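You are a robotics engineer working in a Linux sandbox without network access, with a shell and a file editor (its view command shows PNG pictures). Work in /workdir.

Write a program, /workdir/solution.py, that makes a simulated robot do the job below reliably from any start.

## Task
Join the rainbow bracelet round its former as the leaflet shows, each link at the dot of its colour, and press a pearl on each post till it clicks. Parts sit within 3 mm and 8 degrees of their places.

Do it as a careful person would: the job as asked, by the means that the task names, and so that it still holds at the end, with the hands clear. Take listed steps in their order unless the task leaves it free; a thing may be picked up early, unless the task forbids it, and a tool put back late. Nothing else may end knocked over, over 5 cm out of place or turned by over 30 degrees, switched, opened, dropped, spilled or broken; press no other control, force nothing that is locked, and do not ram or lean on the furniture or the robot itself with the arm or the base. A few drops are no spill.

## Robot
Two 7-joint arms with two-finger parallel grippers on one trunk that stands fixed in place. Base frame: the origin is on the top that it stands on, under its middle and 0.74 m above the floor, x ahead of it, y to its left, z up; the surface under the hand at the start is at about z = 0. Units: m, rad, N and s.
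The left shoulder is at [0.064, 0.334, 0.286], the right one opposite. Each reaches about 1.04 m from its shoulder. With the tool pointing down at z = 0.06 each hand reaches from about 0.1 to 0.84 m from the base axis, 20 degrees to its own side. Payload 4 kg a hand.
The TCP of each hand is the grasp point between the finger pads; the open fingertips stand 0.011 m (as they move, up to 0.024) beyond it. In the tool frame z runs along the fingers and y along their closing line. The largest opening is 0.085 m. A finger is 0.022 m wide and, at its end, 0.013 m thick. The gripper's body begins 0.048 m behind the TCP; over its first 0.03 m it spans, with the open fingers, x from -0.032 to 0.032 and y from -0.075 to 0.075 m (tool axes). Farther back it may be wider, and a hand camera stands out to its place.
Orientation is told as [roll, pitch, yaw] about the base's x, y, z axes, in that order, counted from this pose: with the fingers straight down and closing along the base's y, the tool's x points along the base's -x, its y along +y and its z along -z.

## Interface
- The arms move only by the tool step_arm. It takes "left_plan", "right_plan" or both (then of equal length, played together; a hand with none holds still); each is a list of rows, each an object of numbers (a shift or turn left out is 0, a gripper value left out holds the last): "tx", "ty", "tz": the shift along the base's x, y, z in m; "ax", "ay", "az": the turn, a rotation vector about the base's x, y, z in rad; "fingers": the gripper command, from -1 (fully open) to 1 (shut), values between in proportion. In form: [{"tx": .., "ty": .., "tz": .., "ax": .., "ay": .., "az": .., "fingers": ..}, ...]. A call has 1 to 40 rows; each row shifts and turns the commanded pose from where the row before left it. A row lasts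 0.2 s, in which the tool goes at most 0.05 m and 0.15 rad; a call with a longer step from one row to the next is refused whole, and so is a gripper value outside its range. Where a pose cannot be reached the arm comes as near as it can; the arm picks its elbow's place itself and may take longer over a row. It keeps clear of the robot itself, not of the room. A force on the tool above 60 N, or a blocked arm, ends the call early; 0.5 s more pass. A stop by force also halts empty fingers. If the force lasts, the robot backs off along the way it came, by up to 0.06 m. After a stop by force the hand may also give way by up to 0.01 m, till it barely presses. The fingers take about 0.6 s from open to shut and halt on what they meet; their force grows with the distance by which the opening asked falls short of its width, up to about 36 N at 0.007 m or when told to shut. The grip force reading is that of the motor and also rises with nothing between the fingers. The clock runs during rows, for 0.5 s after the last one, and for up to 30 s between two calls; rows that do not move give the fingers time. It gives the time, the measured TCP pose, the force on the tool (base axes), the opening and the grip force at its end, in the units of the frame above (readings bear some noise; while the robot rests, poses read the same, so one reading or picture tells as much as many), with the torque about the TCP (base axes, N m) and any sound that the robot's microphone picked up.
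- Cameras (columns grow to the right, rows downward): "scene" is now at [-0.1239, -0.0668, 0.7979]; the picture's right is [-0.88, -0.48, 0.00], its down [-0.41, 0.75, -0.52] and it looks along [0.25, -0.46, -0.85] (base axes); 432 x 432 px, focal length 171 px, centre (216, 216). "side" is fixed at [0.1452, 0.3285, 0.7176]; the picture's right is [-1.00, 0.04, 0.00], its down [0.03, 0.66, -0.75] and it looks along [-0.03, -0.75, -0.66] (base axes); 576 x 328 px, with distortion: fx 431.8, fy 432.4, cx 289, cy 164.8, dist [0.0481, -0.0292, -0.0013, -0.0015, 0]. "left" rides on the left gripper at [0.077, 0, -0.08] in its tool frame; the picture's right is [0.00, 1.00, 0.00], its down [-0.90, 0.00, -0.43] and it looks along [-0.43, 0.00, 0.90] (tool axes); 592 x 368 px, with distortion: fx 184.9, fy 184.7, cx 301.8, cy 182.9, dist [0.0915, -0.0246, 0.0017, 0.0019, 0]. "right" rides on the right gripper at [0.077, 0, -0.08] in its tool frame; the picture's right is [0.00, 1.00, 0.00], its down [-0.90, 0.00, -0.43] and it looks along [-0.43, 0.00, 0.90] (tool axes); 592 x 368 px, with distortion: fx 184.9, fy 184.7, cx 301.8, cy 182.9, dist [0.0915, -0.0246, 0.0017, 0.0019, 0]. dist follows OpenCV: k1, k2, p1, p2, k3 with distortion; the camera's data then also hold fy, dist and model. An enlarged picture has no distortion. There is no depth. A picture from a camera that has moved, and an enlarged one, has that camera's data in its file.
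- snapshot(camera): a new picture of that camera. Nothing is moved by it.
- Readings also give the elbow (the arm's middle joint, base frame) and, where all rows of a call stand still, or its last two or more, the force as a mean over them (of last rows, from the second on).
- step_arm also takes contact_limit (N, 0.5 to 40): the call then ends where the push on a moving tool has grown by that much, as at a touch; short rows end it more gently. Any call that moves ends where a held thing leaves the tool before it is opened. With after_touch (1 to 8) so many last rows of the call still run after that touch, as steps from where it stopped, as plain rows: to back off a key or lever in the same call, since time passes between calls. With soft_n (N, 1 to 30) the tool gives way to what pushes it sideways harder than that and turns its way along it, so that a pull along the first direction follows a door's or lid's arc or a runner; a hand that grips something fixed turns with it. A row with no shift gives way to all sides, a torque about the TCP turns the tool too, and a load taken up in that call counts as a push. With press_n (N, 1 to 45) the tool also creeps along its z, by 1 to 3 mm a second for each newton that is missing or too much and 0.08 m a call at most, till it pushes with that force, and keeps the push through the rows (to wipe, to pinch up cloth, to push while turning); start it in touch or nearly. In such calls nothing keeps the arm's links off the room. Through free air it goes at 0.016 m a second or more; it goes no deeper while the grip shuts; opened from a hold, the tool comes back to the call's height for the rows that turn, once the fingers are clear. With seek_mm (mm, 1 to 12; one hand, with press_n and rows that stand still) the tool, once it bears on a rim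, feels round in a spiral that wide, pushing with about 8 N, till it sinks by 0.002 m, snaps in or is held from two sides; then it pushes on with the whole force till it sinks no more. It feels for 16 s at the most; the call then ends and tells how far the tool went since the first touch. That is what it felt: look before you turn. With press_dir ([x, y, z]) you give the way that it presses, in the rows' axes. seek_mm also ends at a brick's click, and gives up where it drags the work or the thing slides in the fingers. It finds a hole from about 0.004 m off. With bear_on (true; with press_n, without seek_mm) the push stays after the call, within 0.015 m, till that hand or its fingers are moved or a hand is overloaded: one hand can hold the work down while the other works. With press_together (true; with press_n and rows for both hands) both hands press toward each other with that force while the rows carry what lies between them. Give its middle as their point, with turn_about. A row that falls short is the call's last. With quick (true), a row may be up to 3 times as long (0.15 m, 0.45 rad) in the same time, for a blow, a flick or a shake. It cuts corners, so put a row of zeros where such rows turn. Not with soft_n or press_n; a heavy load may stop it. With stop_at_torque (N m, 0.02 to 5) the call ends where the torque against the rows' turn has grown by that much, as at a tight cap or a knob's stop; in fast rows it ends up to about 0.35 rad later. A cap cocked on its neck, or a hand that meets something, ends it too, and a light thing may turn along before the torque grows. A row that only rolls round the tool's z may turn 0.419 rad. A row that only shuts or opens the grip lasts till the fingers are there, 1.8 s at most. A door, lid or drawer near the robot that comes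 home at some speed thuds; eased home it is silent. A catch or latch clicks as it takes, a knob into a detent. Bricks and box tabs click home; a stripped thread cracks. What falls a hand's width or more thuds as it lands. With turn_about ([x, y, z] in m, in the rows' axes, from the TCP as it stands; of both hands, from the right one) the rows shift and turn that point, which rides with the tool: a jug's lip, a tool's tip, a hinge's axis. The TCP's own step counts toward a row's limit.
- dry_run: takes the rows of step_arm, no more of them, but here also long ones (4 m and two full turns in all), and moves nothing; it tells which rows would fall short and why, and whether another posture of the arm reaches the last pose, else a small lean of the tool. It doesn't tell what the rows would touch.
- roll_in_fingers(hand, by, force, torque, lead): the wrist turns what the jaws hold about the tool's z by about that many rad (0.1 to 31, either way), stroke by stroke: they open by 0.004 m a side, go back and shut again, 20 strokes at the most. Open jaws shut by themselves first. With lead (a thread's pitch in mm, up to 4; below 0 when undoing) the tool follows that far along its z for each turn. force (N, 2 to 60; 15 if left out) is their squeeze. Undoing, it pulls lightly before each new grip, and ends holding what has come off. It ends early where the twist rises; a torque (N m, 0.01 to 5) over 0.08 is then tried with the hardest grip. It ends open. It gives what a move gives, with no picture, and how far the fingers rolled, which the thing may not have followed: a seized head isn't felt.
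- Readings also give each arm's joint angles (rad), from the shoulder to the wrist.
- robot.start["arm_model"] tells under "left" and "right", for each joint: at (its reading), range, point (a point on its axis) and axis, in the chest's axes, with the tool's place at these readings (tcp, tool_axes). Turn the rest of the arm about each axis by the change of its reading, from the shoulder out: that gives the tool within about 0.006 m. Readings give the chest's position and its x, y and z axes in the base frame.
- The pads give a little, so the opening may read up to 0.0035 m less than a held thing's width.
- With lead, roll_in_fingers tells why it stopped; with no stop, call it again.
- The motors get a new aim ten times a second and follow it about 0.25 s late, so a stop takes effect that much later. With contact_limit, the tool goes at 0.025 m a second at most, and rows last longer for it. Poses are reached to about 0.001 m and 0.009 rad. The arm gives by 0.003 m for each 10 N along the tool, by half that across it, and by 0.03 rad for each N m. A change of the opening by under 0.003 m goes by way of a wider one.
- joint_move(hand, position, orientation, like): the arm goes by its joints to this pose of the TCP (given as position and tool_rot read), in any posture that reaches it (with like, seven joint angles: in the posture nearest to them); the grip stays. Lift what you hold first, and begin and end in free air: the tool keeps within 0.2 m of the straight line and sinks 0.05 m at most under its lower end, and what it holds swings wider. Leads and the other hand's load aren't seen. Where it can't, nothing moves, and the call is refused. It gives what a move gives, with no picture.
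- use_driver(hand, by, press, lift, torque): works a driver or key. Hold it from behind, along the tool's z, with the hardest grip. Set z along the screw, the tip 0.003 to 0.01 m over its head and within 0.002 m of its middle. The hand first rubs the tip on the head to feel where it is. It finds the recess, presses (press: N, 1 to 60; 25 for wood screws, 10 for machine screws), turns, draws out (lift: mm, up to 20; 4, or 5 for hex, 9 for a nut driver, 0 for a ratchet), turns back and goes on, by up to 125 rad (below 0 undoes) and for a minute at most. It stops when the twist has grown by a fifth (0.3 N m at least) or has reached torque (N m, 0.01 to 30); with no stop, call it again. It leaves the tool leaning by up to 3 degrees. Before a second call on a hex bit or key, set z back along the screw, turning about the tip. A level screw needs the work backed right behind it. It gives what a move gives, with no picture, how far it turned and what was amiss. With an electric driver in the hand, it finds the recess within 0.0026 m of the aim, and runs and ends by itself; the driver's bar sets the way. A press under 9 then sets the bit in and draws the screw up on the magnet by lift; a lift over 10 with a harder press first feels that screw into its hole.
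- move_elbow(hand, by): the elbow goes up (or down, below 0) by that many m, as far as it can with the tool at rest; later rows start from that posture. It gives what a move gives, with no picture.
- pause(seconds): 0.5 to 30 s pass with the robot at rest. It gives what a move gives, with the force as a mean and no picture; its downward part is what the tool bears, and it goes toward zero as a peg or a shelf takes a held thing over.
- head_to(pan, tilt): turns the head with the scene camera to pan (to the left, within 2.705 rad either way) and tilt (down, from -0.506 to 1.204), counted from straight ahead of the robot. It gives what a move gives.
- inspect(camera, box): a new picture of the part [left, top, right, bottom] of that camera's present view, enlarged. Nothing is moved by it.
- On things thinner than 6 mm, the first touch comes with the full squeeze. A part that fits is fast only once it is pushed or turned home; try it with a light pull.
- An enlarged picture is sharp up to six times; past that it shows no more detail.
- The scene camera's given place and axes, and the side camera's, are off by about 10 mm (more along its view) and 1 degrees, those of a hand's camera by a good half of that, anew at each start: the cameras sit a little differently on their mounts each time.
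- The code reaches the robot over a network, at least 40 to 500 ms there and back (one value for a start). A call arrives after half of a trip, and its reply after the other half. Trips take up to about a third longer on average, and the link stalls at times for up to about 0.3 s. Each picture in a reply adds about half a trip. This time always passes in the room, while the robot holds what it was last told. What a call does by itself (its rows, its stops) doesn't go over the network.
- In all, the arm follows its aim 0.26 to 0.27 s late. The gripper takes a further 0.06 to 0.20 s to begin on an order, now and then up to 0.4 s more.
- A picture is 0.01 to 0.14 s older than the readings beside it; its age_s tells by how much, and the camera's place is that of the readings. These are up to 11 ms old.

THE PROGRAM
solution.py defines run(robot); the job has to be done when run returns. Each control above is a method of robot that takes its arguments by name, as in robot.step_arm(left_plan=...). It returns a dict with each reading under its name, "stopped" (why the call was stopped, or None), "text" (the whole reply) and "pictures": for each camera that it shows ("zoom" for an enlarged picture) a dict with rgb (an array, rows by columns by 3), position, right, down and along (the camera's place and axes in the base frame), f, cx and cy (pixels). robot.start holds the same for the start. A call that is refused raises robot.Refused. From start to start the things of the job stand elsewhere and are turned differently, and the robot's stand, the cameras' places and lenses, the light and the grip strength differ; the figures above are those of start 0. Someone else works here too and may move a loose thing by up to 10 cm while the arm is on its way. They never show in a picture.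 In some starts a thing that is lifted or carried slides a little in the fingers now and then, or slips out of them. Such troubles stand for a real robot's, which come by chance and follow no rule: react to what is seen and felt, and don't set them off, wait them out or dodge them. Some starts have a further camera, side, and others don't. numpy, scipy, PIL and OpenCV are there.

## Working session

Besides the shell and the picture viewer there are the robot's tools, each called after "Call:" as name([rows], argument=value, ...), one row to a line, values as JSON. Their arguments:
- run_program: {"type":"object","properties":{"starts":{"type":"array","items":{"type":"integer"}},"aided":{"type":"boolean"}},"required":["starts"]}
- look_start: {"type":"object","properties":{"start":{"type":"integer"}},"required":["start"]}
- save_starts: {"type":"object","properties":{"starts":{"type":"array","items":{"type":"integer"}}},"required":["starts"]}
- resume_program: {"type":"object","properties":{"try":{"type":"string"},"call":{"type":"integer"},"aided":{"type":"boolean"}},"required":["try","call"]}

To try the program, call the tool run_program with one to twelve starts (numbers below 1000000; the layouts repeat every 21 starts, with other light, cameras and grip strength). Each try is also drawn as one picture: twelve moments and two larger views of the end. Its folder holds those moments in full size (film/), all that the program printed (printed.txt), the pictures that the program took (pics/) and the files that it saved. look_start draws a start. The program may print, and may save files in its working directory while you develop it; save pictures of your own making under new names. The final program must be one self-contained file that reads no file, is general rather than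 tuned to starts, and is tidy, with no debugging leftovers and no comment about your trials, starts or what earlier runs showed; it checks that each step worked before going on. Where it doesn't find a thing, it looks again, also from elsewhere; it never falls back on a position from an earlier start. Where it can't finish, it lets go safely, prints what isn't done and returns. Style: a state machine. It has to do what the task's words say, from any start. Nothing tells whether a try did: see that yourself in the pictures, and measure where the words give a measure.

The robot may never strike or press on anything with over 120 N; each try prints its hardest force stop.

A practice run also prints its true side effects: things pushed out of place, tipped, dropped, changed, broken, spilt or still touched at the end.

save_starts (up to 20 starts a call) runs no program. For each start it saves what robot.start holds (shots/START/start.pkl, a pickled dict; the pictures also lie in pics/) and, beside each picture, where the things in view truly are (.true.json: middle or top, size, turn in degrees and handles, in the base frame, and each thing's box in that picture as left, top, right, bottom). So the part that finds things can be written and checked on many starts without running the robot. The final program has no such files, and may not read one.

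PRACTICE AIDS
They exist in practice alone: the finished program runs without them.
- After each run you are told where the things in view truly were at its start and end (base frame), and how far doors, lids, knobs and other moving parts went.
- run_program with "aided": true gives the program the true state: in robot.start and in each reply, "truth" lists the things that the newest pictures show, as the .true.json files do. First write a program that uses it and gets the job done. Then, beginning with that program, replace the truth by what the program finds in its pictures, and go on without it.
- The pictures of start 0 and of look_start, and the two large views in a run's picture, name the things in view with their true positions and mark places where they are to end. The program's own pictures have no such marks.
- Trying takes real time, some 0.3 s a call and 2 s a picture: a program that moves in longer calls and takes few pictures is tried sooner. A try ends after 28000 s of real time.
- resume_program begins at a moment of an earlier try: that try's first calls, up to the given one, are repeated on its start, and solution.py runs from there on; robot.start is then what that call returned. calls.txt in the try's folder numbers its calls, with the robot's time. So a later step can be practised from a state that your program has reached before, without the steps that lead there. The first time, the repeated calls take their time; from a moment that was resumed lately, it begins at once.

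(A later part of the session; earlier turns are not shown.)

```bash
cd /workdir; cat dev/src/22_finding.py dev/src/25_arm.py dev/src/30_hand.py
```

```text
# ---------------------------------------------------------------- finding things on the table

def spot_former(view):
    """Where a round patch of wood as large as the former lies, as seen from afar; None if there is none."""
    wood = cv2.morphologyEx(view.mask("wood"), cv2.MORPH_OPEN, np.ones((3, 3), np.uint8))
    patches = [(area * plane_area(view, centre, DISC_HEIGHT) / (np.pi * DISC_RADIUS ** 2), view.on_plane(centre, DISC_HEIGHT))
               for centre, area, _ in blobs(wood, 20)]
    patches = [(abs(share - 0.8), place) for share, place in patches if 0.2 < share < 1.5 and norm(place) < 1.0]
    return min(patches, key=lambda patch: patch[0])[1] if patches else None


def table_mask(view, centre):
    """The pixels that have the tint of the table round the former's centre."""
    logs = np.log(cv2.GaussianBlur(view.rgb.astype(np.float32), (0, 0), 0.8) + 8)
    tint = logs[..., [0, 2]] - logs[..., [1]]
    pixels = view.project(centre * [1, 1, 0] + polar(np.linspace(0.08, 0.2, 6)[:, None], np.arange(60) * 6 * DEG)).reshape(-1, 2)
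    samples = View.sample(np.dstack([tint, logs[..., 1]]), pixels[view.contains(pixels)] if view.contains(pixels).any() else pixels)
    usual = samples[(norm(samples[:, None] - samples) < 0.08).sum(1).argmax()]
    return ((norm(tint - usual[:2]) < 0.09) & (logs[..., 1] > usual[2] - 0.6)).astype(np.float32)


def find_leaflet(views, centre):
    """The leaflet's pose: its sheet faces the former's centre and covers print, and the table shows along its edges."""
    def on_sheet(across, up):
        across, up = np.broadcast_arrays(across, up)
        return np.stack([np.maximum(up, 0) * np.tan(LEAFLET_LEAN) + np.minimum(up, 0), across, np.maximum(up, 0)], -1).reshape(-1, 3)

    def outline(inset):
        half, steps = LEAFLET_WIDTH / 2 - inset, np.linspace(0.03, 0.97, 12)
        return np.vstack([on_sheet((2 * steps - 1) * half, up) for up in (inset, LEAFLET_HEIGHT - inset)]
                         + [on_sheet(across, steps * LEAFLET_HEIGHT) for across in (-half, half)])

    def score(guesses, blur):
        places = np.tile(np.eye(4), (len(guesses), 1, 1))
        places[:, :3, :3], places[:, :2, 3] = rotation(np.outer(guesses[:, 2], UP)), guesses[:, :2]
        inner, outer, total = carried(places, np.vstack([sheet, outline(blur)])), carried(places, outline(-blur)), 0
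        for view, (within, beside) in zip(views, evidence):
            facing = ((view.eye - places[:, :3, 3]) * (places[:, :3, :3] @ normal)).sum(1) > 0.05
            total += facing * (View.sample(within, view.project(inner)).sum(1) + View.sample(beside, view.project(outer)).sum(1))
        return total

    sheet = on_sheet(np.linspace(-0.42, 0.42, 8)[:, None] * LEAFLET_WIDTH, np.linspace(0.12, 0.8, 5) * LEAFLET_HEIGHT)
    normal, evidence = np.array([-np.cos(LEAFLET_LEAN), 0, np.sin(LEAFLET_LEAN)]), []
    for view in views:
        table, bright = table_mask(view, centre), view.hsv[..., 2] > 0.3
        ink = cv2.blur(np.max([view.mask(colour) for colour in ("red", "green", "yellow", "purple")], 0).astype(np.float32), (15, 15))
        evidence.append((((0.15 * bright + 4 * np.minimum(ink, 0.3)) * (1 - table) - table).astype(np.float32), table))
    steps, chance = np.arange(-0.5, 0.51, 0.035), np.random.default_rng(0)
    guesses = np.array([(centre[0] + x, centre[1] + y, bearing((x, y)) + askew * DEG)
                        for x, y, askew in itertools.product(steps, steps, range(-60, 61, 12))])
    for blur in np.geomspace(25, 5, 7) * MM:
        best = guesses[np.argsort(-score(guesses, blur))[:40]]
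        guesses = np.vstack([best, np.repeat(best, 40, 0) + chance.normal(size=(1600, 3)) * [0.6, 0.6, 3] * blur])
    return pose((*best[0, :2], 0), rotation(best[0, 2] * UP))


def spot_links(view, colour):
    """Where patches of a link's colour lie, those nearest to a link's size first."""
    mask = cv2.morphologyEx(view.mask(colour, pale=True), cv2.MORPH_CLOSE, np.ones((3, 3), np.uint8))
    patches = [(area * plane_area(view, centre, LINK_HEIGHT / 2) / (650 * MM ** 2), centre) for centre, area, _ in blobs(mask, 5)]
    patches = sorted((patch for patch in patches if 0.06 < patch[0] < 4), key=lambda patch: abs(np.log(patch[0])))
    return [view.on_plane(centre, LINK_HEIGHT / 2) for _, centre in patches]


def spot_pearls(view):
    """Where white spots of a pearl's size lie, with or without a dark hole, those that stand out most first."""
    white, spots = np.log(view.rgb.min(2).astype(np.float32) + 25), []
    for size in np.geomspace(1.2, 24, 12):
        plug = cv2.getStructuringElement(cv2.MORPH_ELLIPSE, (2 * int(0.75 * size + 0.8) + 1,) * 2)
        core = cv2.GaussianBlur(cv2.morphologyEx(white, cv2.MORPH_CLOSE, plug), (0, 0), 0.6 * size)
        hills = core - cv2.GaussianBlur(core, (0, 0), 1.5 * size)
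        peaks = np.argwhere((hills > 0.03) & (hills == cv2.dilate(hills, np.ones((5, 5), np.uint8))))[:, ::-1]
        places = view.on_plane(peaks, FELT_HEIGHT + PEARL.middle[2]) if len(peaks) else ()
        around = cv2.GaussianBlur(white, (0, 0), 0.4 * size)
        for (x, y), place in zip(peaks, places):
            if 0.7 < PEARL_RADIUS * view.pixels_per_metre(place) / (1.55 * size) < 1.4 and view.hsv[y, x, 1] < 0.35:
                ring = np.sort(View.sample(around, (x, y) + polar(2.8 * size, np.arange(16) * 22.5 * DEG)[:, :2]))
                spots.append((core[y, x] - 0.4 * ring[-1] - 0.6 * ring[-5], place))
    places = []
    for contrast, place in sorted(spots, key=lambda spot: -spot[0]):
        if contrast > 0.08 and all(norm(place - other) > 9 * MM for other in places):
            places.append(place)
    return places


def hole_evidence(views, place):
    """Above 0 if the pictures show a pearl's dark hole where that pose has it, below 0 if they show none there."""
    evidence = 0.0
    for view in views:
        facing = np.clip(-3 * unit(view.eye - place[:3, 3]) @ place[:3, 2] - 0.6, 0, 1)
        hole, rim = (View.sample(view.hsv[..., 2], view.project(apply(place, polar(radius, np.arange(12) * 30 * DEG))))
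                     for radius in (1.2 * MM, 4 * MM))
        evidence += facing * np.clip(0.85 - hole.mean() / (np.median(rim) + 0.01), -0.15, 0.15)
    return evidence


def pearl_at(middle, yaw=0.0, slant=0.0):
    return shift(*middle) @ turn(z=yaw) @ turn(y=slant) @ shift(*-PEARL.middle)


def fit_pearl(views, middle, others=()):
    """The best fit of a pearl near that middle, however it lies."""
    def worth(fit):
        return fit.score + hole_evidence(views, fit.pose)

    ends = [fit_shape(views, "pearl", pearl_at(middle, 0.0, slant), (3, 3, 3, 0.4, 0.4, 0.1), WIDEST_SEARCH, others)
            for slant in (0.0, np.pi)]
    middle = apply(max(ends, key=worth).pose, PEARL.middle)
    sides = [fit_shape(views, "pearl", pearl_at(middle, yaw, slant * DEG), ANYHOW, WIDE_SEARCH[2:-1], others)
             for yaw, slant in itertools.product(np.arange(12) * 30 * DEG, (85, 120))]
    place, score = max(ends + sides, key=lambda fit: worth(fit) + 0.03 * (fit is ends[0]))
    return Fit(pearl_at(apply(place, PEARL.middle), bearing(place[:3, 2]), tilt(place)), score)


def link_guesses(view, colour, point, floor):
    """Poses of a link near a point whose outlines match its patch best: two upright ones, then some fallen ones."""
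    shape, value, own = shape_of(colour), view.hsv[..., 2], view.mask(colour, pale=True)
    near = cv2.circle(np.zeros_like(own), np.round(view.project(point)).astype(int).tolist(),
                      int(45 * MM * view.pixels_per_metre(point)), 1, -1)
    glare = (value > 1.12 * np.median(value)) & (view.mask("wood") == 0)
    patches = blobs(cv2.morphologyEx((own | glare) & near, cv2.MORPH_CLOSE, np.ones((5, 5), np.uint8)), 30)
    if not patches:
        return []
    centre, area, patch = max(patches, key=lambda blob: own[blob[2]].sum())
    guesses = []
    for roll in shape.resting_rolls:
        matches = []
        for yaw in np.arange(24) * 15 * DEG:
            place = resting(shape, turn(z=yaw) @ turn(y=roll), floor)
            middle = apply(place, shape.middle)
            place = shift(*view.on_plane(centre, middle[2]) - middle) @ place
            outline = cv2.moments(silhouette(view, shape.coloured_pieces, place))
            if outline["m00"]:
                seen_at = np.array([outline["m10"], outline["m01"]]) / outline["m00"]
                place = shift(*view.on_plane(centre, middle[2]) - view.on_plane(seen_at, middle[2])) @ place
                common = cv2.countNonZero(silhouette(view, shape.coloured_pieces, place) & patch)
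                matches.append((common / (area + outline["m00"] - common), place))
        guesses += [place for _, place in sorted(matches, key=lambda match: -match[0])[:2]]
    return guesses


# ---------------------------------------------------------------- the arm's kinematics

PARKED = (-2.2, 0.5, 0, 1.5, 0, 1.1)  # Swung back and outward; the last joint may stand as it likes.


class Arm:
    """Forward and inverse kinematics of one arm, for many postures at once."""

    def __init__(self, model, chest):
        self.known = np.array(model["at"])
        self.low, self.high = np.array(model["range"]).T
        frames = [chest @ pose(point, Rotation.align_vectors([axis], [UP])[0].as_matrix())
                  for point, axis in zip(model["point"], model["axis"])]
        frames.append(chest @ pose(model["tcp"], Rotation.from_matrix(np.array(model["tool_axes"]).T).as_matrix()))
        self.first, self.links = frames[0], [inverse(a) @ b for a, b in zip(frames, frames[1:])]
        x, y = frames[0][:2, 3]
        self.foot, self.shoulder = np.array([x + 4.2 * MM, y + np.copysign(3 * MM, y), 0]), np.array([x, y, frames[1][2, 3]])
        self.fan = np.array([[azimuth, 0.5, 0, 1.5, 0, 1.1, 0] for azimuth in np.linspace(-3, 3, 25)])
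        self.fan_tips = self.forward(self.fan)[0][:, :3, 3]
        self.parked_elbow = self.forward(np.array([[*PARKED, 0]]))[1][0, 3]

    def forward(self, joints):
        """The tool's poses, and a point and the axis of each joint."""
        columns, points, hinges = np.repeat(self.first.T[..., None], len(joints), 2), [], []
        for angles, link in zip((joints - self.known).T, self.links):
            x, y, z, origin = columns
            points.append(origin[:3])
            hinges.append(z[:3])
            cos, sin = np.cos(angles), np.sin(angles)
            columns = np.tensordot(link.T, [cos * x + sin * y, cos * y - sin * x, z, origin], 1)
        return columns.T, np.moveaxis(points, 2, 0), np.moveaxis(hinges, 2, 0)

    def slack(self, joints):
        """How far each joint is from its stops; the elbow's stop when stretched is counted as farther."""
        return np.minimum(joints - self.low + [0, 0, 0, 0.1, 0, 0, 0], self.high - joints)

    def follow(self, tools, joints, rounds=25, free=0):
        """Postures near the given ones that reach the poses, elbow high and off the stops; and which do."""
        joints = np.array(joints, float)
        for step in range(rounds):
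            reached, points, hinges = self.forward(joints)
            error = np.hstack(difference(reached, tools)) * [1, 1, 1, 0.3, 0.3, 0.3]
            slope = np.concatenate([np.cross(hinges, reached[:, None, :3, 3] - points), 0.3 * hinges], 2)
            crowded = np.maximum(0.45 - self.slack(joints), 0) * np.sign(self.low + self.high - 2 * joints)
            wish = (0.8 * crowded * (step >= free) - 0.12 * joints * [0, 0, 1, 0, 0, 0, 0]) * (step < rounds - 4)
            wanted = error - np.einsum("nij,ni->nj", slope, wish)
            gram = slope.transpose(0, 2, 1) @ slope + 1e-4 * np.eye(6)
            change = wish + (slope @ np.linalg.solve(gram, wanted[..., None]))[..., 0]
            joints += change * np.minimum(1, 0.6 / (np.abs(change).max(1, keepdims=True) + 1e-9))
            if step < free:
                joints[:, 6] = wrap(joints[:, 6])
                joints[:, :6] = np.clip(joints[:, :6], self.low[:6] + 0.05, self.high[:6] - 0.05)
            else:
                joints = np.clip(joints, self.low + 0.05, self.high - 0.05)
        return joints, norm(error) < 0.5 * MM

    def solve(self, tools):
        """The most natural posture for each pose, and its cost: high behind the robot, infinite out of reach."""
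        wrists = tools[:, :3, 3] - 0.31 * tools[:, :3, 2]
        seeds = self.fan[norm(wrists[:, None, :2] - self.fan_tips[:, :2]).argmin(1)]
        seeds = np.concatenate([seeds + [0, 0, 0, 0, roll, 0, 0] for roll in (0, 1.4, -1.4)])
        joints, reached = self.follow(np.tile(tools, (3, 1, 1)), seeds, rounds=45, free=15)
        cost = (3 * np.maximum(0.45 - self.slack(joints), 0).sum(1) + 0.4 * np.abs(joints[:, 2]) + 0.1 * np.abs(joints[:, 4])
                + np.maximum(0.4 - np.abs(joints[:, 5]), 0))
        cost = np.where(reached & (np.abs(joints[:, 2]) < 1.5), cost, np.inf).reshape(3, -1)
        cost += 25 * np.maximum(self.foot[0] - 0.05 - wrists[:, 0], 0)
        return joints.reshape(3, -1, 7)[cost.argmin(0), np.arange(len(tools))], cost.min(0)


# ---------------------------------------------------------------- the hand

FULL_OPENING = 85.3 * MM
PAD_HALF_WIDTH, FINGER_THICKNESS = 11 * MM, 13 * MM
KEEP_OFF, LOAD_MARGIN = 8 * MM, 4.5 * MM
TOUCH_FORCE, FIRM_PUSH, HARD_PUSH = 4.0, 14.0, 25.0
NO_LOAD = np.zeros((0, 3))
TOOL_DOWN = np.diag([-1.0, 1.0, -1.0])
CAMERA_AXES = np.array([[0, 1, 0], [-0.9025, 0, -0.4307], [-0.4307, 0, 0.9025]]).T


class Hindered(Exception):
    """A step could not be made as it was planned."""


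def tip_reach(opening):
    """How far the fingertips stand beyond the TCP; their linkage swings them forward as they shut."""
    return 11 * MM + np.sqrt((57.5 * MM) ** 2 - (37 * MM - (FULL_OPENING - opening) / 2) ** 2) - 44 * MM


def tool_axes(yaw, lean=0.0):
    """The tool pointing down, then leant about its closing line; above 0 it leans to its camera's side."""
    return rotation([0, 0, yaw]) @ TOOL_DOWN @ rotation([0, -lean, 0])


def mirrored(half):
    balls = np.vstack([half, np.array(half) * [1, -1, 1, 1]])
    balls = np.unique(balls + 0.0, axis=0)
    return balls[:, :3], balls[:, 3]


@functools.lru_cache(maxsize=64)
def hand_surface(opening):
    """The front of the hand in the tool frame, as centres and radii; the fingers are points on their surface."""
    reach = tip_reach(opening)
    fingers = [(x * PAD_HALF_WIDTH / 3, opening / 2 + y * FINGER_THICKNESS / 3, reach - back * MM, 0)
               for x in range(-3, 4) for y in range(4) for back in (0, 4, 8, 13, 19, 27, 36)
               if back == 0 or abs(x) == 3 or y in (0, 3)]
    return mirrored(fingers + [(0, opening / 2 + 0.017, reach - 0.046, 0.015), (0, opening / 4 + 0.032, -0.06, 0.024),
                               (0, 0, -0.088, 0.043), (0, 0, -0.115, 0.043), (0.08, 0, -0.09, 0.022), (0.055, 0.028, -0.145, 0.025)])


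@functools.lru_cache(maxsize=64)
def hand_balls(opening):
    """The hand and wrist as the robot keeps them off its own body, which is KEEP_OFF larger than they are."""
    y, z = opening / 2 / MM, tip_reach(opening) / MM
    half = [(x, y + 6.3, z - 6, 17.2) for x in (-5.8, 5.8)] + [(x, y + 22, -52, 16) for x in (-10, 10)]
    half += [(0, y + 12, z - 24, 20), (0, y + 31, z - 42, 16.5), (0, 0, -87, 62), (77, 0, -102, 34), (51, 28, -144, 34)]
    half += [(0, 0, back, radius) for back, radius in zip(np.linspace(-126, -310, 7), (67, 62, 58, 58, 58, 58, 66))]
    return mirrored(np.array(half) * MM)


def laden_balls(opening, load):
    """The hand's balls together with those round the load's points (tool frame)."""
    centres, radii = hand_balls(round(opening, 4))
    return np.vstack([centres, load]), np.r_[radii, np.full(len(load), LOAD_MARGIN)]


def hand_cover(tool, opening):
    """A test of which points the fingers and their linkage hide from an eye."""
    reach = tip_reach(opening)
    boxes = np.array([[[-PAD_HALF_WIDTH, opening / 2 + 0.3 * MM, reach - 0.06], [PAD_HALF_WIDTH, opening / 2 + FINGER_THICKNESS, reach]],
                      [[-0.02, opening / 2, -0.09], [0.02, opening / 2 + 0.035, reach - 0.038]],
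                      [[-0.035, 0, -0.14], [0.035, 0.06, -0.048]]])

    def hidden(points, eye):
        points, eye = apply(inverse(tool), points), apply(inverse(tool), eye)
        covered = np.zeros(len(points), bool)
        for (low, high), mirror in itertools.product(boxes, ([1, 1, 1], [1, -1, 1])):
            ray = (eye - points) * mirror + 1e-12
            a, b = (low - points * mirror) / ray, (high - points * mirror) / ray
            covered |= np.maximum(np.minimum(a, b).max(1), 0) < np.minimum(np.maximum(a, b).min(1), 1)
        return covered

    return hidden


def row_between(start, end):
    return dict(zip(("tx", "ty", "tz", "ax", "ay", "az"), np.concatenate(difference(start, end)).tolist()))


class Hand:
    """One arm with its gripper and camera. Both hands share the dict of the latest readings."""

    def __init__(self, robot, side, readings):
        self.robot, self.side, self.readings = robot, side, readings
        self.arm = Arm(robot.start["arm_model"][side], pose(readings["chest position"], np.array(readings["chest axes"]).T))
        self.lens = robot.start["pictures"][side]
        self.mount, self.calibrated = np.zeros(6), False
        self.bias = np.zeros(3)
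        self.camera_places = [apply(inverse(self.pose), self.lens["position"])]
        self.aim = self.pose
        self.grip_width = None
        self.clicked = self.settled = False

    def _read(self, name):
        return np.array(self.readings[f"{self.side}_{name}"], float)

    @property
    def pose(self):
        axes = Rotation.from_euler("xyz", self._read("tool_rot")).as_matrix() @ TOOL_DOWN
        return pose(self._read("position") + self.bias, axes)

    @property
    def joints(self):
        return self._read("joint angles")

    @property
    def opening(self):
        return float(self._read("opening"))

    @property
    def camera_on_tool(self):
        return pose(np.mean(self.camera_places, 0), CAMERA_AXES)

    def _note(self, reply, settled=False):
        self.readings.update(reply)
        self.settled = settled
        self.clicked |= any(line.startswith("heard") and "snap" in line for line in reply["text"].splitlines())
        return reply["stopped"]

    def _step(self, rows, **options):
        return self._note(self.robot.step_arm(**{f"{self.side}_plan": rows}, **options))

    def _arrive(self, goal, stopped):
        """Keep track of the commanded pose, from which rows start, and make sure of the grip."""
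        miss, spin = difference(goal, self.pose)
        arrived = not stopped and norm(miss) < 4 * MM and norm(spin) < 0.04
        self.aim = pose(goal[:3, 3] + 0.4 * miss, rotation(0.4 * spin) @ goal[:3, :3]) if arrived else self.pose
        if self.grip_width is not None and abs(self.opening - self.grip_width) > 3 * MM:
            raise Hindered("the part has slipped from its grip")
        return arrived

    def _play(self, goals, length, **options):
        steps = [self.aim]
        for goal in goals:
            steps += interpolate(steps[-1], goal, length, 0.1)
        rows, stopped = [row_between(a, b) for a, b in zip(steps, steps[1:])] + [{}], None
        while rows and not stopped:
            stopped, rows = self._step(rows[:40], **options), rows[40:]
        return self._arrive(goals[-1], stopped), stopped

    def move(self, goals, length=15 * MM):
        """Go straight from pose to pose."""
        arrived, stopped = self._play(goals, length)
        if not arrived and not stopped:
            arrived, stopped = self._play(goals[-1:], length)
        if not arrived:
            raise Hindered(stopped or "the arm fell short")

    def rise(self, height):
        self.move([shift(z=height) @ self.aim])

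    def feel(self, goals, force, length=4 * MM):
        """Go through poses till something pushes back that hard; tell whether the last was reached."""
        return self._play(goals, length, contact_limit=force)[0]

    def push_home(self):
        """Push the held pearl down, harder if need be; tell whether it has clicked."""
        for force in (FIRM_PUSH, HARD_PUSH):
            if not self.clicked:
                self.feel([shift(z=-force * MM) @ self.aim], force, 2 * MM)
        return self.clicked

    def bear_down(self):
        """Push down step by step on the pearl that is touched, harder if need be; tell whether it has clicked.

        Under the load the arm also yields to the side; each step makes up for that.
        """
        self.rest()
        start, idle = self.pose[:3, 3], self._read("ft_force")[2]
        for _ in range(16):
            before, self.aim = self.aim, shift(*0.8 * (start - self.pose[:3, 3])[:2], -1.8 * MM) @ self.aim
            if self._step([row_between(before, self.aim), {}, {}, {}]):
                self.aim = self.pose
                break
            push, sunk = self._read("ft_force")[2] - idle, start[2] - self.pose[2, 3]
            if push > (FIRM_PUSH if self.clicked else HARD_PUSH) or sunk > 5 * MM:
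                break
        return self.clicked

    def swing(self, postures):
        """Go through postures, by the joints."""
        for goal, joints in zip(self.arm.forward(np.array(postures))[0], postures):
            angles = Rotation.from_matrix(goal[:3, :3] @ TOOL_DOWN).as_euler("xyz")
            try:
                stopped = self._note(self.robot.joint_move(hand=self.side, position=(goal[:3, 3] - self.bias).tolist(),
                                                           orientation=angles.tolist(), like=joints.tolist()))
            except self.robot.Refused:
                self.move([goal], 30 * MM)
                continue
            if not self._arrive(goal, stopped):
                raise Hindered(stopped or "the arm fell short")

    def rest(self, seconds=0.5):
        self._note(self.robot.pause(seconds=seconds), settled=True)

    def open(self, opening):
        self.grip_width = None
        self._step([{"fingers": float(np.clip(1 - 2 * opening / FULL_OPENING, -1, 1))}, {}, {}])

    def grip(self):
        self.open(0.0)
        self.grip_width, self.clicked = self.opening, False

    def look(self, point=None, span=0.0):
        """A picture; with a point, enlarged so that about span metres round it fit in its height."""
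        if not self.settled:
            self.rest()
        if point is None:
            reply = self.robot.snapshot(camera=self.side)
        else:
            camera = self.pose @ self.camera_on_tool
            plain = View(dict(self.lens, **dict(zip(("right", "down", "along", "position"), camera[:3].T))), self.mount)
            reply = self.robot.inspect(camera=self.side, box=plain.box_round(point, span))
        self._note(reply, settled=True)
        view = View(reply["pictures"][self.side if point is None else "zoom"], self.mount)
        if not self.calibrated:
            self.camera_places.append(apply(inverse(self.pose), view.told[:3, 3] + self.bias))
        view.tool = view.told @ inverse(self.camera_on_tool)
        view.screens.append(hand_cover(view.tool, self.opening))
        # The pictures tell where things are, so the hand's pose is counted from its camera's.
        offset = view.tool[:3, 3] - self.pose[:3, 3]
        self.bias, self.aim = self.bias + offset, shift(*offset) @ self.aim
        return view
```

```bash
cd /workdir; cat dev/src/40_scene.py dev/src/50_planner.py
```

```text
# ---------------------------------------------------------------- what stands on the table

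class Part:
    """A link or a pearl. Its pose is None while its place isn't known."""

    def __init__(self, kind, place=None):
        self.kind, self.shape, self.pose = kind, shape_of(kind), place
        self.seated = self.clicked = self.examined = False
        self.stopovers = 0

    @property
    def middle(self):
        return apply(self.pose, self.shape.middle)

    def hides(self, points, eye):
        """Which points lie behind this part, as seen from the eye."""
        rays, covered = unit(eye - points), np.zeros(len(points), bool)
        along = ((self.middle - points) * rays).sum(1)
        near = norm(points + rays * along[:, None] - self.middle) < self.shape.radius
        steps = np.maximum(along[near, None] + np.linspace(-1, 1, 25) * self.shape.radius, 0.6 * MM)
        sight = apply(inverse(self.pose), points[near, None] + rays[near, None] * steps[..., None])
        covered[near] = self.shape.distance(sight).min(1) < -0.1 * MM
        return covered


class Scene:
    """All that is known to be in the way, as signed distances."""

    def __init__(self, hands):
        self.hands, self.former, self.leaflet = hands, None, None
        self.links = {colour: Part(colour) for colour in RING_COLOURS}
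        self.pearls = [Part("pearl") for _ in RING_COLOURS]
        self.parts = [*self.links.values(), *self.pearls]
        self.bare_table = np.zeros((0, 3))

    @property
    def known_parts(self):
        return [part for part in self.parts if part.pose is not None]

    @property
    def centre(self):
        return self.former[:3, 3]

    @property
    def table(self):
        """The table's height, as the working hand's camera tells it."""
        return self.former[2, 3] - DISC_HEIGHT

    def missing(self, kind):
        return [part for part in self.parts if part.kind == kind and part.pose is None]

    def forget_loose_parts(self):
        for part in self.parts:
            if not part.seated:
                part.pose = None

    def seat(self, part):
        """Where a part of the bracelet ought to sit."""
        if part.shape is PEARL:
            return min(pearl_seats(self.former), key=lambda seat: norm(seat[:3, 3] - part.middle))
        return seat_of(self.former, part.kind)

    def post_near(self, point):
        """The tip of the seated post that is nearest to a point."""
        tips = np.vstack([apply(link.pose, POST_LINK.joints + POST_HEIGHT * UP)
                          for link in self.links.values() if link.seated and link.shape is POST_LINK])
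        return tips[norm((tips - point)[:, :2]).argmin()]

    def on_posts(self, kind, seat):
        """The seat of a part that goes over posts, moved to where these posts stand."""
        if kind in POST_COLOURS:
            return seat
        holes = apply(seat, np.zeros((1, 3)) if kind == "pearl" else HOLE_LINK.joints)
        tips = np.array([self.post_near(hole) for hole in holes])
        yaw = 0.0 if kind == "pearl" else bearing(tips[1] - tips[0]) - bearing(holes[1] - holes[0])
        return pose((*tips.mean(0)[:2], seat[2, 3]), rotation(yaw * UP) @ seat[:3, :3])

    def free_spots(self, part):
        """A few places on the bare table, well apart, where a part can be put down and picked up again."""
        spots = self.bare_table[self.tall_distance(self.bare_table + 0.03 * UP) > 0.05]
        for other in self.known_parts:
            if other is not part:
                spots = spots[norm(spots - other.middle) > 0.07]
        roomy = np.minimum(self.tall_distance(spots + 0.15 * UP), 0.12)
        chosen = []
        for spot in spots[np.argsort(0.2 * norm(spots - self.centre) + 0.2 * norm(spots - part.middle) - roomy)]:
            if all(norm(spot - other) > 0.06 for other in chosen):
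                chosen.append(spot)
        return chosen[:7]

    def robot_distance(self, points, mover=None):
        """To the mast, to both arms' feet and shoulders, and to the arm that is parked while the mover works."""
        gaps = [cylinder_distance(points, np.zeros(2), 0.057, 0, 0.045),
                box_distance(points, np.array([0, 0, 0.068]), np.array([0.083, 0.035, 0.038])),
                capsule_distance(points, np.array([0.035, 0, 0.09]), np.array([-0.16, 0, 0.72]), 0.025),
                norm(points - [-0.16, 0, 0.78]) - 0.12]
        for hand in self.hands:
            gaps += [capsule_distance(points, hand.arm.foot + 0.05 * UP, hand.arm.shoulder * UP + hand.arm.foot, 0.046),
                     cylinder_distance(points, hand.arm.shoulder, 0.044, 0, 0.05), norm(points - hand.arm.shoulder) - 0.06,
                     box_distance(points, hand.arm.foot + [-0.04, 0, 0.06], np.array([0.03, 0.04, 0.06]))]
            if hand is not mover:
                gaps.append(capsule_distance(points, hand.arm.shoulder, hand.arm.parked_elbow, 0.056))
        return np.min(gaps, axis=0)

    def leaflet_distance(self, points):
        """To the leaflet on its stand; as long as it hasn't been found, it may be anywhere."""
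        if self.leaflet is None:
            return points[..., 2] - LEAFLET_HEIGHT
        local, sizes = apply(inverse(self.leaflet), points), np.array([LEAFLET_DEPTH, LEAFLET_WIDTH, LEAFLET_HEIGHT])
        before_face = local[..., 2] * np.sin(LEAFLET_LEAN) - local[..., 0] * np.cos(LEAFLET_LEAN)
        return np.maximum(before_face, box_distance(local, sizes * [0.5, 0, 0.5], sizes / 2))

    def tall_distance(self, points, mover=None):
        return np.minimum(self.robot_distance(points, mover), self.leaflet_distance(points) - 8 * MM)

    def low_distance(self, points, reach, without=None):
        """To the table, the former and the parts that are within reach of the points."""
        gaps = np.minimum(points[..., 2], cylinder_distance(points, self.centre, DISC_RADIUS, 0, self.former[2, 3]))
        gaps = np.minimum(gaps, cylinder_distance(points, self.centre, BOSS_RADIUS, 0, self.former[2, 3] + BOSS_HEIGHT))
        for part in self.known_parts:
            near = norm(points - part.middle) < part.shape.radius + np.minimum(gaps, reach)
            if part is not without and near.any():
                gaps[near] = np.minimum(gaps[near], part.shape.distance(apply(inverse(part.pose), points[near])))
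        return gaps

    def headroom(self, points):
        """To the layer in which loose parts may stand, and to the bracelet."""
        gaps = points[..., 2] - POST_HEIGHT - FELT_HEIGHT
        if self.former is None:
            return gaps
        return np.minimum(gaps, cylinder_distance(points, self.centre, DISC_RADIUS, 0, BRACELET_TOP))

    def arm_gaps(self, hand, joints):
        """How far the upper arm and the forearm are from everything, in each posture."""
        _, points, _ = hand.arm.forward(joints)
        shoulder, elbow, wrist = points[:, [1]], points[:, [3]], points[:, [5]]
        balls = np.hstack([shoulder + (elbow - shoulder) * np.linspace(0.45, 1, 6)[:, None],
                           elbow + (wrist - elbow) * np.linspace(0.15, 1, 6)[:, None]])
        return np.minimum(self.tall_distance(balls, hand), self.headroom(balls)).min(1) - 0.06

    def low_gaps(self, tools, opening, without):
        """How far the hand is from the low things, in each pose."""
        centres, radii = hand_surface(round(opening, 4))
        return (self.low_distance(carried(tools, centres), radii + 10 * MM, without) - radii).min(1)

    def tall_gaps(self, hand, tools, opening, load=NO_LOAD):
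        """How far the hand and its load are from the tall things, in each pose."""
        centres, radii = laden_balls(opening, load)
        return (self.tall_distance(carried(tools, centres), hand) - radii).min(1)

    def travel_gaps(self, hand, joints, load=NO_LOAD):
        """How far the arm, its hand and the load are from everything, in each posture."""
        centres, radii = laden_balls(hand.opening, load)
        points = carried(hand.arm.forward(joints)[0], centres)
        gaps = np.minimum(self.tall_distance(points, hand) - radii, self.headroom(points) - np.maximum(radii - KEEP_OFF, 0))
        return np.minimum(gaps.min(1), self.arm_gaps(hand, joints))

    def in_sight(self, eyes, points, mover=None):
        """Whether neither the robot nor the leaflet stands between eyes and points."""
        eyes, points = np.broadcast_arrays(eyes, points)
        lines = points[..., None, :] + (eyes - points)[..., None, :] * np.linspace(0.02, 0.8, 30)[:, None]
        gaps = self.robot_distance(lines, mover)
        if self.leaflet is not None:
            gaps = np.minimum(gaps, self.leaflet_distance(lines))
        return gaps.min(-1) > 0


# ---------------------------------------------------------------- planning

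PLAY = 8 * MM  # By so much the fingers open wider than a part.
LEAST_GAP, TRAVEL_GAP = 1.0 * MM, 12 * MM
CHANGE_COST, MOST_POSES, UPRIGHT = 1.0, 1000, 25 * DEG
LEANS, YAWS, FINE_YAWS = np.arange(-60, 61, 10) * DEG, np.arange(12) * 30 * DEG, np.arange(72) * 5 * DEG
TOUCH_LEANS, TOUCH_BACKS = np.arange(-37.5, 38, 7.5) * DEG, np.array([0, 4, 7, 8.5]) * MM

# The fingers on a part: the grip, the tool's pose, the part's pose in the tool frame, the cost, and the posture.
Hold = namedtuple("Hold", "grip tool held cost joints", defaults=[None])
# Where a part goes, how far over that it is let go, what it costs, and whether that is its seat in the bracelet.
Goal = namedtuple("Goal", "pose drop cost is_seat")
# A way to move a part, with the posture over the goal.
Transfer = namedtuple("Transfer", "hand part hold goal joints cost")


def holds(shape, place):
    """All the ways to close the fingers on a part that lies in that pose."""
    upright, floor = tilt(place) < UPRIGHT, apply(place, shape.corners)[:, 2].min()
    for grip, spin in itertools.product(shape.grips, YAWS if shape is PEARL else YAWS[::6]):
        spun = place @ turn(z=spin)
        closing, point, reach = spun[:3, :3] @ grip.axis, apply(place, grip.point), tip_reach(grip.width)
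        if abs(closing[2]) > 0.35 or (upright and grip.low is None):
            continue
        down = unit(closing * closing[2] - UP)
        side = np.cross(closing, down)
        depth = grip.point[2] - grip.low if upright else min(point[2] - floor - 1.6 * MM, 6 * MM)
        for lean in LEANS:
            axes, options = np.column_stack([side, closing, down]) @ rotation([0, -lean, 0]), []
            sign, slope = np.copysign(1, lean), np.tan(abs(lean)) + 1e-6
            for aside, higher in grip.variants:
                # The pad's lowest corner goes where the pad's width, at the level of the point, is centred on it.
                level = depth - higher * MM
                behind, ahead = level * slope, min(level / slope, 2 * PAD_HALF_WIDTH / np.cos(lean) - level * slope)
                corner = point + level * down + side * (sign * (ahead - behind) / 2 + aside * MM)
                options.append((corner - axes @ [sign * PAD_HALF_WIDTH, 0, reach], 0.12 * (abs(aside) + 2 * higher)))
            for (up, inset, deep), edge in itertools.product(np.reshape(grip.nips, (-1, 3)) * MM, (-1, 1)):
                tcp = point + up * place[:3, 2] - axes @ [edge * (PAD_HALF_WIDTH - inset), 0, reach - deep]
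                if (tcp + axes @ [sign * PAD_HALF_WIDTH, 0, reach])[2] > floor + 0.7 * MM:
                    options.append((tcp, 1.0 + 3 * MM / inset))
            for tcp, cost in options:
                tool = pose(tcp, axes)
                held = inverse(tool) @ (spun if shape is PEARL else place)
                if upright or shape.distance(apply(inverse(held), hand_surface(grip.width + MM)[0])).min() > 0:
                    yield Hold(grip, tool, held, grip.cost + cost + 0.4 * abs(lean + 25 * DEG))


def raised(tools, height):
    return tools + np.multiply.outer(height, shift(z=1) - np.eye(4))


def distinct(rows):
    """The first of each group of rows that are equal when rounded, and each row's group."""
    _, first, groups = np.unique(np.round(rows) + 0.0, axis=0, return_index=True, return_inverse=True)
    return first, groups.ravel()


class Planner:
    """Chooses grips, viewpoints and ways that keep clear of all that the scene holds."""

    def __init__(self, scene):
        self.scene = scene
        self.shunned = []  # Working poses in which something went wrong.

    def hover(self, hand, tool, load=NO_LOAD):
        """The pose, raised to where the hand and its load (points in the tool frame) may travel."""
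        centres, radii = laden_balls(hand.opening, load)
        lowest = (apply(tool, centres)[:, 2] - np.maximum(radii - KEEP_OFF, 0)).min()
        over_former = norm((tool[:3, 3] - self.scene.centre)[:2]) < DISC_RADIUS + 0.06
        level = (BRACELET_TOP if over_former else POST_HEIGHT + FELT_HEIGHT) + TRAVEL_GAP + 2 * MM
        return shift(z=max(level - lowest, 0)) @ tool

    def roomy(self, hand, tool, opening, load=NO_LOAD):
        """The pose, or one close beside it, in which hand and load are well off the tall things, also with that opening."""
        asides = np.vstack([np.zeros(3), *polar(np.array([4, 8, 14, 22, 32])[:, None] * MM, YAWS)])
        tools = np.array([shift(*aside) @ tool for aside in asides])
        gaps = np.min([self.scene.tall_gaps(hand, tools, width, load) for width in (hand.opening, opening)], axis=0)
        return tools[(np.minimum(gaps, 7 * MM) - 0.1 * norm(asides)).argmax()]

    def way_over(self, hand, tool, joints, load=NO_LOAD):
        """A way to the hover over a working pose, in a posture like the given one."""
        over = self.roomy(hand, self.hover(hand, tool, load), hand.opening, load)
        return self.route(hand, hand.arm.follow(over[None], joints[None])[0][0], load)

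    def way_out(self, hand, tool, load=NO_LOAD, straight=np.inf):
        """The poses that lead from a working pose to where the hand may travel: so far straight up, then to more room."""
        over = self.hover(hand, tool, load)
        return [shift(z=min(straight, over[2, 3] - tool[2, 3])) @ tool, self.roomy(hand, over, hand.opening, load)]

    def postures(self, hand, tools):
        """For each pose the posture a little over it, its cost, and the arm's gap; poses that are much alike share them."""
        first, same = distinct(tools[:, :3].reshape(-1, 12) / np.tile([0.1, 0.1, 0.1, 0.02], 3))
        below, cost = hand.arm.solve(tools[first])
        above, reached = hand.arm.follow(raised(tools[first], 50 * MM), below)
        gaps = np.minimum(self.scene.arm_gaps(hand, below), self.scene.arm_gaps(hand, above))
        return above[same], np.where(reached, cost, np.inf)[same], gaps[same]

    def assess(self, hand, part, tools, widths, play, prior, spare=0.0):
        """The cost of each working pose on top of its prior cost, and the posture a little over it.

        The fingers open from the widths by the play. The cost is infinite where the pose can't be taken,
        or where many others promise more. spare: by how much the gaps may be narrower than usual.
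        """
        first, same = distinct(np.c_[tools[:, :3].reshape(-1, 12), widths] / (0.1 * MM))
        tools, widths, least = tools[first], widths[first], LEAST_GAP - spare
        promise, (low, tall) = np.full(len(tools), np.inf), np.full((2, len(tools)), np.inf)
        np.minimum.at(promise, same, prior)
        tips = tools[:, 2, 3] + tools[:, 2, 2] * tip_reach(widths) - np.abs(tools[:, 2, 0]) * PAD_HALF_WIDTH
        free = (tools[:, 2, 2] < -0.4) & (tips > least)
        for width, more, height in itertools.product(np.unique(widths), (0, play), (0, 50 * MM)):
            chosen = free & (widths == width)
            tall[chosen] = np.minimum(tall[chosen], self.scene.tall_gaps(hand, raised(tools[chosen], height), width + more))
            free &= tall > least - spare
        free[np.argsort(np.where(free, promise, np.inf))[MOST_POSES:]] = False
        for width, height in itertools.product(np.unique(widths), (0, 8 * MM, 20 * MM)):
            chosen = free & (widths == width)
            low[chosen] = np.minimum(low[chosen], self.scene.low_gaps(raised(tools[chosen], height), width + play, part))
            free &= low > least
        cost, joints = np.full(len(tools), np.inf), np.zeros((len(tools), 7))
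        if free.any():
            joints[free], posture, arm = self.postures(hand, tools[free])
            gap = np.minimum(tall[free], arm)
            tight = np.exp(-low[free] / (2 * MM)) + np.exp(-gap / (10 * MM)) + np.exp(-gap / (2.5 * MM))
            cost[free] = np.where(arm > least, posture + 1.2 * tight, np.inf)
        for tool in self.shunned:
            cost += 1.5 * (norm(tools[:, :3, 3] - tool[:3, 3]) < 20 * MM) * (np.abs(tools - tool)[:, :3, :3].max((1, 2)) < 0.25)
        return prior + cost[same], joints[same]

    def grasps(self, hand, part):
        """The holds that the hand can take, each with its whole cost and its posture."""
        options = list(holds(part.shape, part.pose))
        if not options:
            return []
        grips, tools, _, costs, _ = zip(*options)
        costs, postures = self.assess(hand, part, np.array(tools), np.array([grip.width for grip in grips]), PLAY, np.array(costs))
        costs += 0.08 * np.abs(postures - hand.joints).max(1)
        return [hold._replace(cost=cost, joints=joints) for hold, cost, joints in zip(options, costs, postures) if np.isfinite(cost)]

    def transfer(self, hand, part, grasps, goals, spare=0.0):
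        """The best way to bring a part to one of the goals with one of the grasps; None if there is none."""
        if not grasps or not goals:
            return None
        places = np.array([shift(z=goal.drop) @ goal.pose for goal in goals])
        puts = (places @ np.array([inverse(hold.held) for hold in grasps])[:, None]).reshape(-1, 4, 4)
        widths, starts = (np.repeat(values, len(goals), 0) for values in zip(*[(hold.grip.width, hold.joints) for hold in grasps]))
        prior = np.add.outer([hold.cost for hold in grasps], [goal.cost for goal in goals]).ravel()
        costs, joints = self.assess(hand, part, puts, widths, PLAY, prior, spare)
        costs += 0.2 * np.abs(joints - starts).max(1)
        best = costs.argmin()
        if np.isinf(costs[best]):
            return None
        return Transfer(hand, part, grasps[best // len(goals)], goals[best % len(goals)], joints[best], costs[best])

    def stopovers(self, hand, part, seats):
        """Goals on free spots of the table, from which the hand can bring the part to its seat with a new grip."""
        options = [hold._replace(tool=shift(z=seat.drop) @ hold.tool, cost=hold.cost + seat.cost)
                   for seat in seats[:3] for hold in holds(part.shape, seat.pose)]
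        grips, tools, _, costs, _ = zip(*options)
        costs = self.assess(hand, part, np.array(tools), np.array([grip.width for grip in grips]), PLAY, np.array(costs))[0]
        chosen = []
        for k in np.argsort(costs):
            if np.isfinite(costs[k]) and all(np.abs(tools[k] - tools[other])[:3, :3].max() > 0.3 for other in chosen):
                chosen.append(k)
        places = [pose(spot, rotation(yaw * UP)) for spot in self.scene.free_spots(part) for yaw in YAWS]
        totals, each = np.full(len(places), np.inf), np.ones(len(places))
        for k in chosen[:3] if places else ():
            picks = np.array(places) @ inverse(options[k].held)
            totals = np.minimum(totals, self.assess(hand, part, picks, each * grips[k].width, PLAY, each * costs[k])[0])
        return [Goal(places[k], 0.0, totals[k], False) for k in np.argsort(totals)[:60] if np.isfinite(totals[k])]

    def rightings(self, hand, part):
        """Goals on free spots where a fallen part, let go, settles on its foot.

        Dearer ones leave it on its side, such that the hand can next take it from its top end, or as it is.
        """
        shape, goals = part.shape, []
        spots = np.array([pose(spot, rotation(yaw * UP)) for spot in self.scene.free_spots(part)[:3] for yaw in YAWS])
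        rolls = [(askew * DEG, 3 + 0.08 * askew) for askew in ((0, 12, 22, 30) if shape is PEARL else (0, 10))]
        rolls += [(90 * DEG, 6), (105 * DEG, 6.3)] + [(np.pi, 12)] * int(tilt(part.pose) > 150 * DEG)
        for (roll, cost), sign in itertools.product(rolls, (-1, 1)) if len(spots) else ():
            lying, costs = resting(shape, turn(y=sign * roll), 0.0), np.full(len(spots), float(cost))
            if 45 * DEG < roll < 135 * DEG:
                hold = min(holds(shape, lying), key=lambda hold: hold.cost + 5 * abs(hold.held[2, 2] + np.cos(roll - 50 * DEG)))
                costs = self.assess(hand, part, spots @ hold.tool, np.full(len(spots), hold.grip.width), PLAY, costs)[0]
            goals += [Goal(spots[k] @ lying, drop, costs[k] + 200 * drop, False)
                      for k in np.flatnonzero(np.isfinite(costs)) for drop in (0.5 * MM, 3.5 * MM)]
        return goals

    def choose(self, hands, parts, seats):
        """The best next move toward one of the seats: straight there, or to where the part can be gripped anew.

        The first of the hands is at work; the other costs more, as they have to change places.
        """
        grasps = functools.lru_cache(maxsize=None)(self.grasps)
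        upright = [part for part in parts if tilt(part.pose) < UPRIGHT]

        def moves():
            for hand, part in itertools.product(hands, upright):
                yield self.transfer(hand, part, grasps(hand, part), seats), CHANGE_COST * (hand is not hands[0])
            for part, last in itertools.product(upright[:2], hands):
                stopovers = self.stopovers(last, part, seats)
                for first in hands:
                    changes = (first is not hands[0]) + (last is not first)
                    yield self.transfer(first, part, grasps(first, part), stopovers), CHANGE_COST * changes + 0.5 + 2 * part.stopovers
            for hand, part in itertools.product(hands, parts):
                if part not in upright:
                    yield self.transfer(hand, part, grasps(hand, part), self.rightings(hand, part)), CHANGE_COST * (hand is not hands[0])

        best, least, content = None, np.inf, 2.0
        for move, extra in moves():
            if move and move.cost + extra < least:
                best, least = move, move.cost + extra
            content += 1.0 / len(parts)
            if least < content:
                break
        return best

    def touch(self, hands, part, stroke=np.zeros(3)):
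        """The best way for shut fingertips to bear on a part's top, all along a stroke: hand, pose, and posture over that."""
        corners, tools, prior, options = apply(part.pose, part.shape.corners), [], [], []
        for yaw, lean, back in itertools.product(FINE_YAWS, TOUCH_LEANS, TOUCH_BACKS):
            axes = tool_axes(yaw, lean)
            x, _, z = min((corners - part.middle) @ axes, key=lambda corner: corner[2])
            tools.append(pose(part.middle, axes) @ shift(x + np.sign(lean) * back, 0, z - tip_reach(0.0)))
            prior.append(2 * abs(lean) + 100 * back)
        for hand in hands:
            costs = np.array(prior)
            for way in {tuple(stroke), (0, 0, 0)}:
                costs, joints = self.assess(hand, part, shift(*way) @ np.array(tools), np.zeros(len(tools)), 0.0, costs)
            costs += 0.2 * np.abs(joints - hand.joints).max(1) + 3 * CHANGE_COST * (hand is not hands[0])
            options.append((costs.min(), hand, tools[costs.argmin()], joints[costs.argmin()]))
        cost, *best = min(options, key=lambda option: option[0])
        if np.isinf(cost):
            raise Hindered(f"the fingertips can't get at the {part.kind} part")
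        return best

    def stroke(self, part):
        """The level way along which a part in a corner gains the most room."""
        strokes = polar(np.array([12, 24])[:, None] * MM, FINE_YAWS[::3]).reshape(-1, 3)
        body = apply(part.pose, part.shape.corners) + 1.5 * MM * UP
        ways = body + strokes[:, None, None] * np.linspace(0.2, 1, 5)[:, None, None]
        blocked = self.scene.low_distance(ways, 5 * MM, part).min((1, 2)) < -1.5 * MM
        round_about = part.middle + 3 * MM * UP + polar(part.shape.radius + np.array([5, 12, 20])[:, None] * MM, YAWS).reshape(-1, 3)
        low = (self.scene.low_distance(round_about + strokes[:, None], 5 * MM, part) > 0).mean(1)
        tall = np.minimum(self.scene.tall_distance(part.middle + strokes), 0.1)
        return strokes[(low + 5 * tall - blocked).argmax()]

    def way_to_look(self, hand, target, distance, radius, slant, unlike):
        """A way to where the camera sees a target of that radius at a slant, turned unlike earlier poses; or None."""
        ray = np.array([-np.sin(18 * DEG), 0, np.cos(18 * DEG)])
        turns = list(itertools.product(np.arange(12) * 30 * DEG, np.array([-20, 0, -40, 15, -60]) * DEG, (1.0, 1.3)))
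        tools = np.array([pose(target, tool_axes(yaw, lean)) @ shift(*-(hand.camera_on_tool[:3, 3] + ray * distance * farther))
                          for yaw, lean, farther in turns])
        joints, cost = hand.arm.solve(tools)
        eyes = carried(tools, hand.camera_on_tool[None, :3, 3])
        rim = target + polar(radius, np.arange(8) * 45 * DEG)
        hidden = 1 - self.scene.in_sight(eyes, np.vstack([rim, [target] * 4]), hand).mean(1)
        cost += 6 * hidden + [(0.8 + 3 * slant) * abs(lean + 18 * DEG + slant) + 3 * (farther - 1) for _, lean, farther in turns]
        cost += 0.3 * np.abs(joints - hand.joints).max(1)
        for tool in unlike:
            cost += 4 * np.maximum(1 - Rotation.from_matrix(tools[:, :3, :3] @ tool[:3, :3].T).magnitude() / (70 * DEG), 0)
        cost[(self.scene.travel_gaps(hand, joints) < TRAVEL_GAP) | (hidden > 0.6)] = np.inf
        for best in np.argsort(cost)[:min(4, np.isfinite(cost).sum())]:
            with contextlib.suppress(Hindered):
                return self.route(hand, joints[best])
        return None

    def route(self, hand, goal_joints, load=NO_LOAD):
        """Postures on a free way to the given one; from each to the next all joints move evenly."""
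        ends = np.array([hand.joints, goal_joints])
        end_tools, end_gaps = hand.arm.forward(ends)[0], self.scene.travel_gaps(hand, ends, load)

        def clear(joints):
            away = norm(hand.arm.forward(joints)[0][:, None, :3, 3] - end_tools[:, :3, 3])
            needed = np.minimum((end_gaps - 2 * MM + 0.1 * away).min(1), TRAVEL_GAP)
            return self.scene.travel_gaps(hand, joints, load) >= needed

        def detours():
            tools = [shift(z=height) @ tool for tool in end_tools for height in (0.02, 0.05, 0.1, 0.2, 0.3)]
            tools += [tool @ shift(z=-back) for tool in end_tools for back in (0.06, 0.15)]
            seeds = list(np.repeat(ends, 5, axis=0)) + list(np.repeat(ends, 2, axis=0))
            for share in (0.0, 0.25, 0.5, 0.75, 1.0):
                seed, place = np.array([1 - share, share]) @ ends, np.array([1 - share, share]) @ end_tools[:, :3, 3]
                for twist, height, aside in itertools.product({0.0, share, 1.0}, (0.01, 0.08, 0.2, 0.33),
                                                              [np.zeros(3), *polar([0.06, 0.14] * 4, np.arange(8) * 45 * DEG)]):
                    seeds.append(np.r_[seed[:6], np.array([1 - twist, twist]) @ ends[:, 6]])
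                    tools.append(pose(place + aside + height * UP, hand.arm.forward(seeds[-1][None])[0][0, :3, :3]))
            joints, reached = hand.arm.follow(np.array(tools), seeds)
            return joints[reached & clear(joints)]

        @functools.lru_cache(maxsize=None)
        def passable(a, b):
            return clear(np.linspace(nodes[a], nodes[b], int(np.abs(nodes[b] - nodes[a]).max() / 0.02) + 2)).all()

        nodes = ends
        if not passable(0, 1):
            nodes = np.vstack([ends, detours()])
        tips = hand.arm.forward(nodes)[0][:, :3, 3]
        turns, moves = np.abs(nodes[:, None] - nodes).max(2), norm(tips[:, None] - tips)
        legs = turns + 2 * moves + 0.2 * (turns > 0)
        # A load is carried low, so that it has not far to fall.
        climb = 15 * bool(len(load)) * np.maximum(tips[:, 2] - end_tools[:, 2, 3].max(), 0)
        lengths = legs[0][:, None] + legs + legs[1] + np.maximum.outer(climb, climb)
        first, last = (clear(np.linspace(end, nodes, 8).reshape(-1, 7)).reshape(8, -1).all(0) for end in ends)
        lengths[~np.outer(first, last)] = np.inf
        ways = np.argsort(lengths, axis=None)[:np.isfinite(lengths).sum()]
        for way in ways[np.unique(np.geomspace(1, len(ways), 400).astype(int)) - 1] if len(ways) else ():
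            a, b = divmod(way, len(nodes))
            if passable(0, a) and passable(b, 1) and passable(a, b):
                return [joints for m, n in ((0, a), (a, b), (b, 1)) if m != n
                        for joints in np.linspace(nodes[m], nodes[n], int(max(turns[m, n] / 1.6, moves[m, n] / 0.22)) + 2)[1:]]
        raise Hindered("there is no free way")
```

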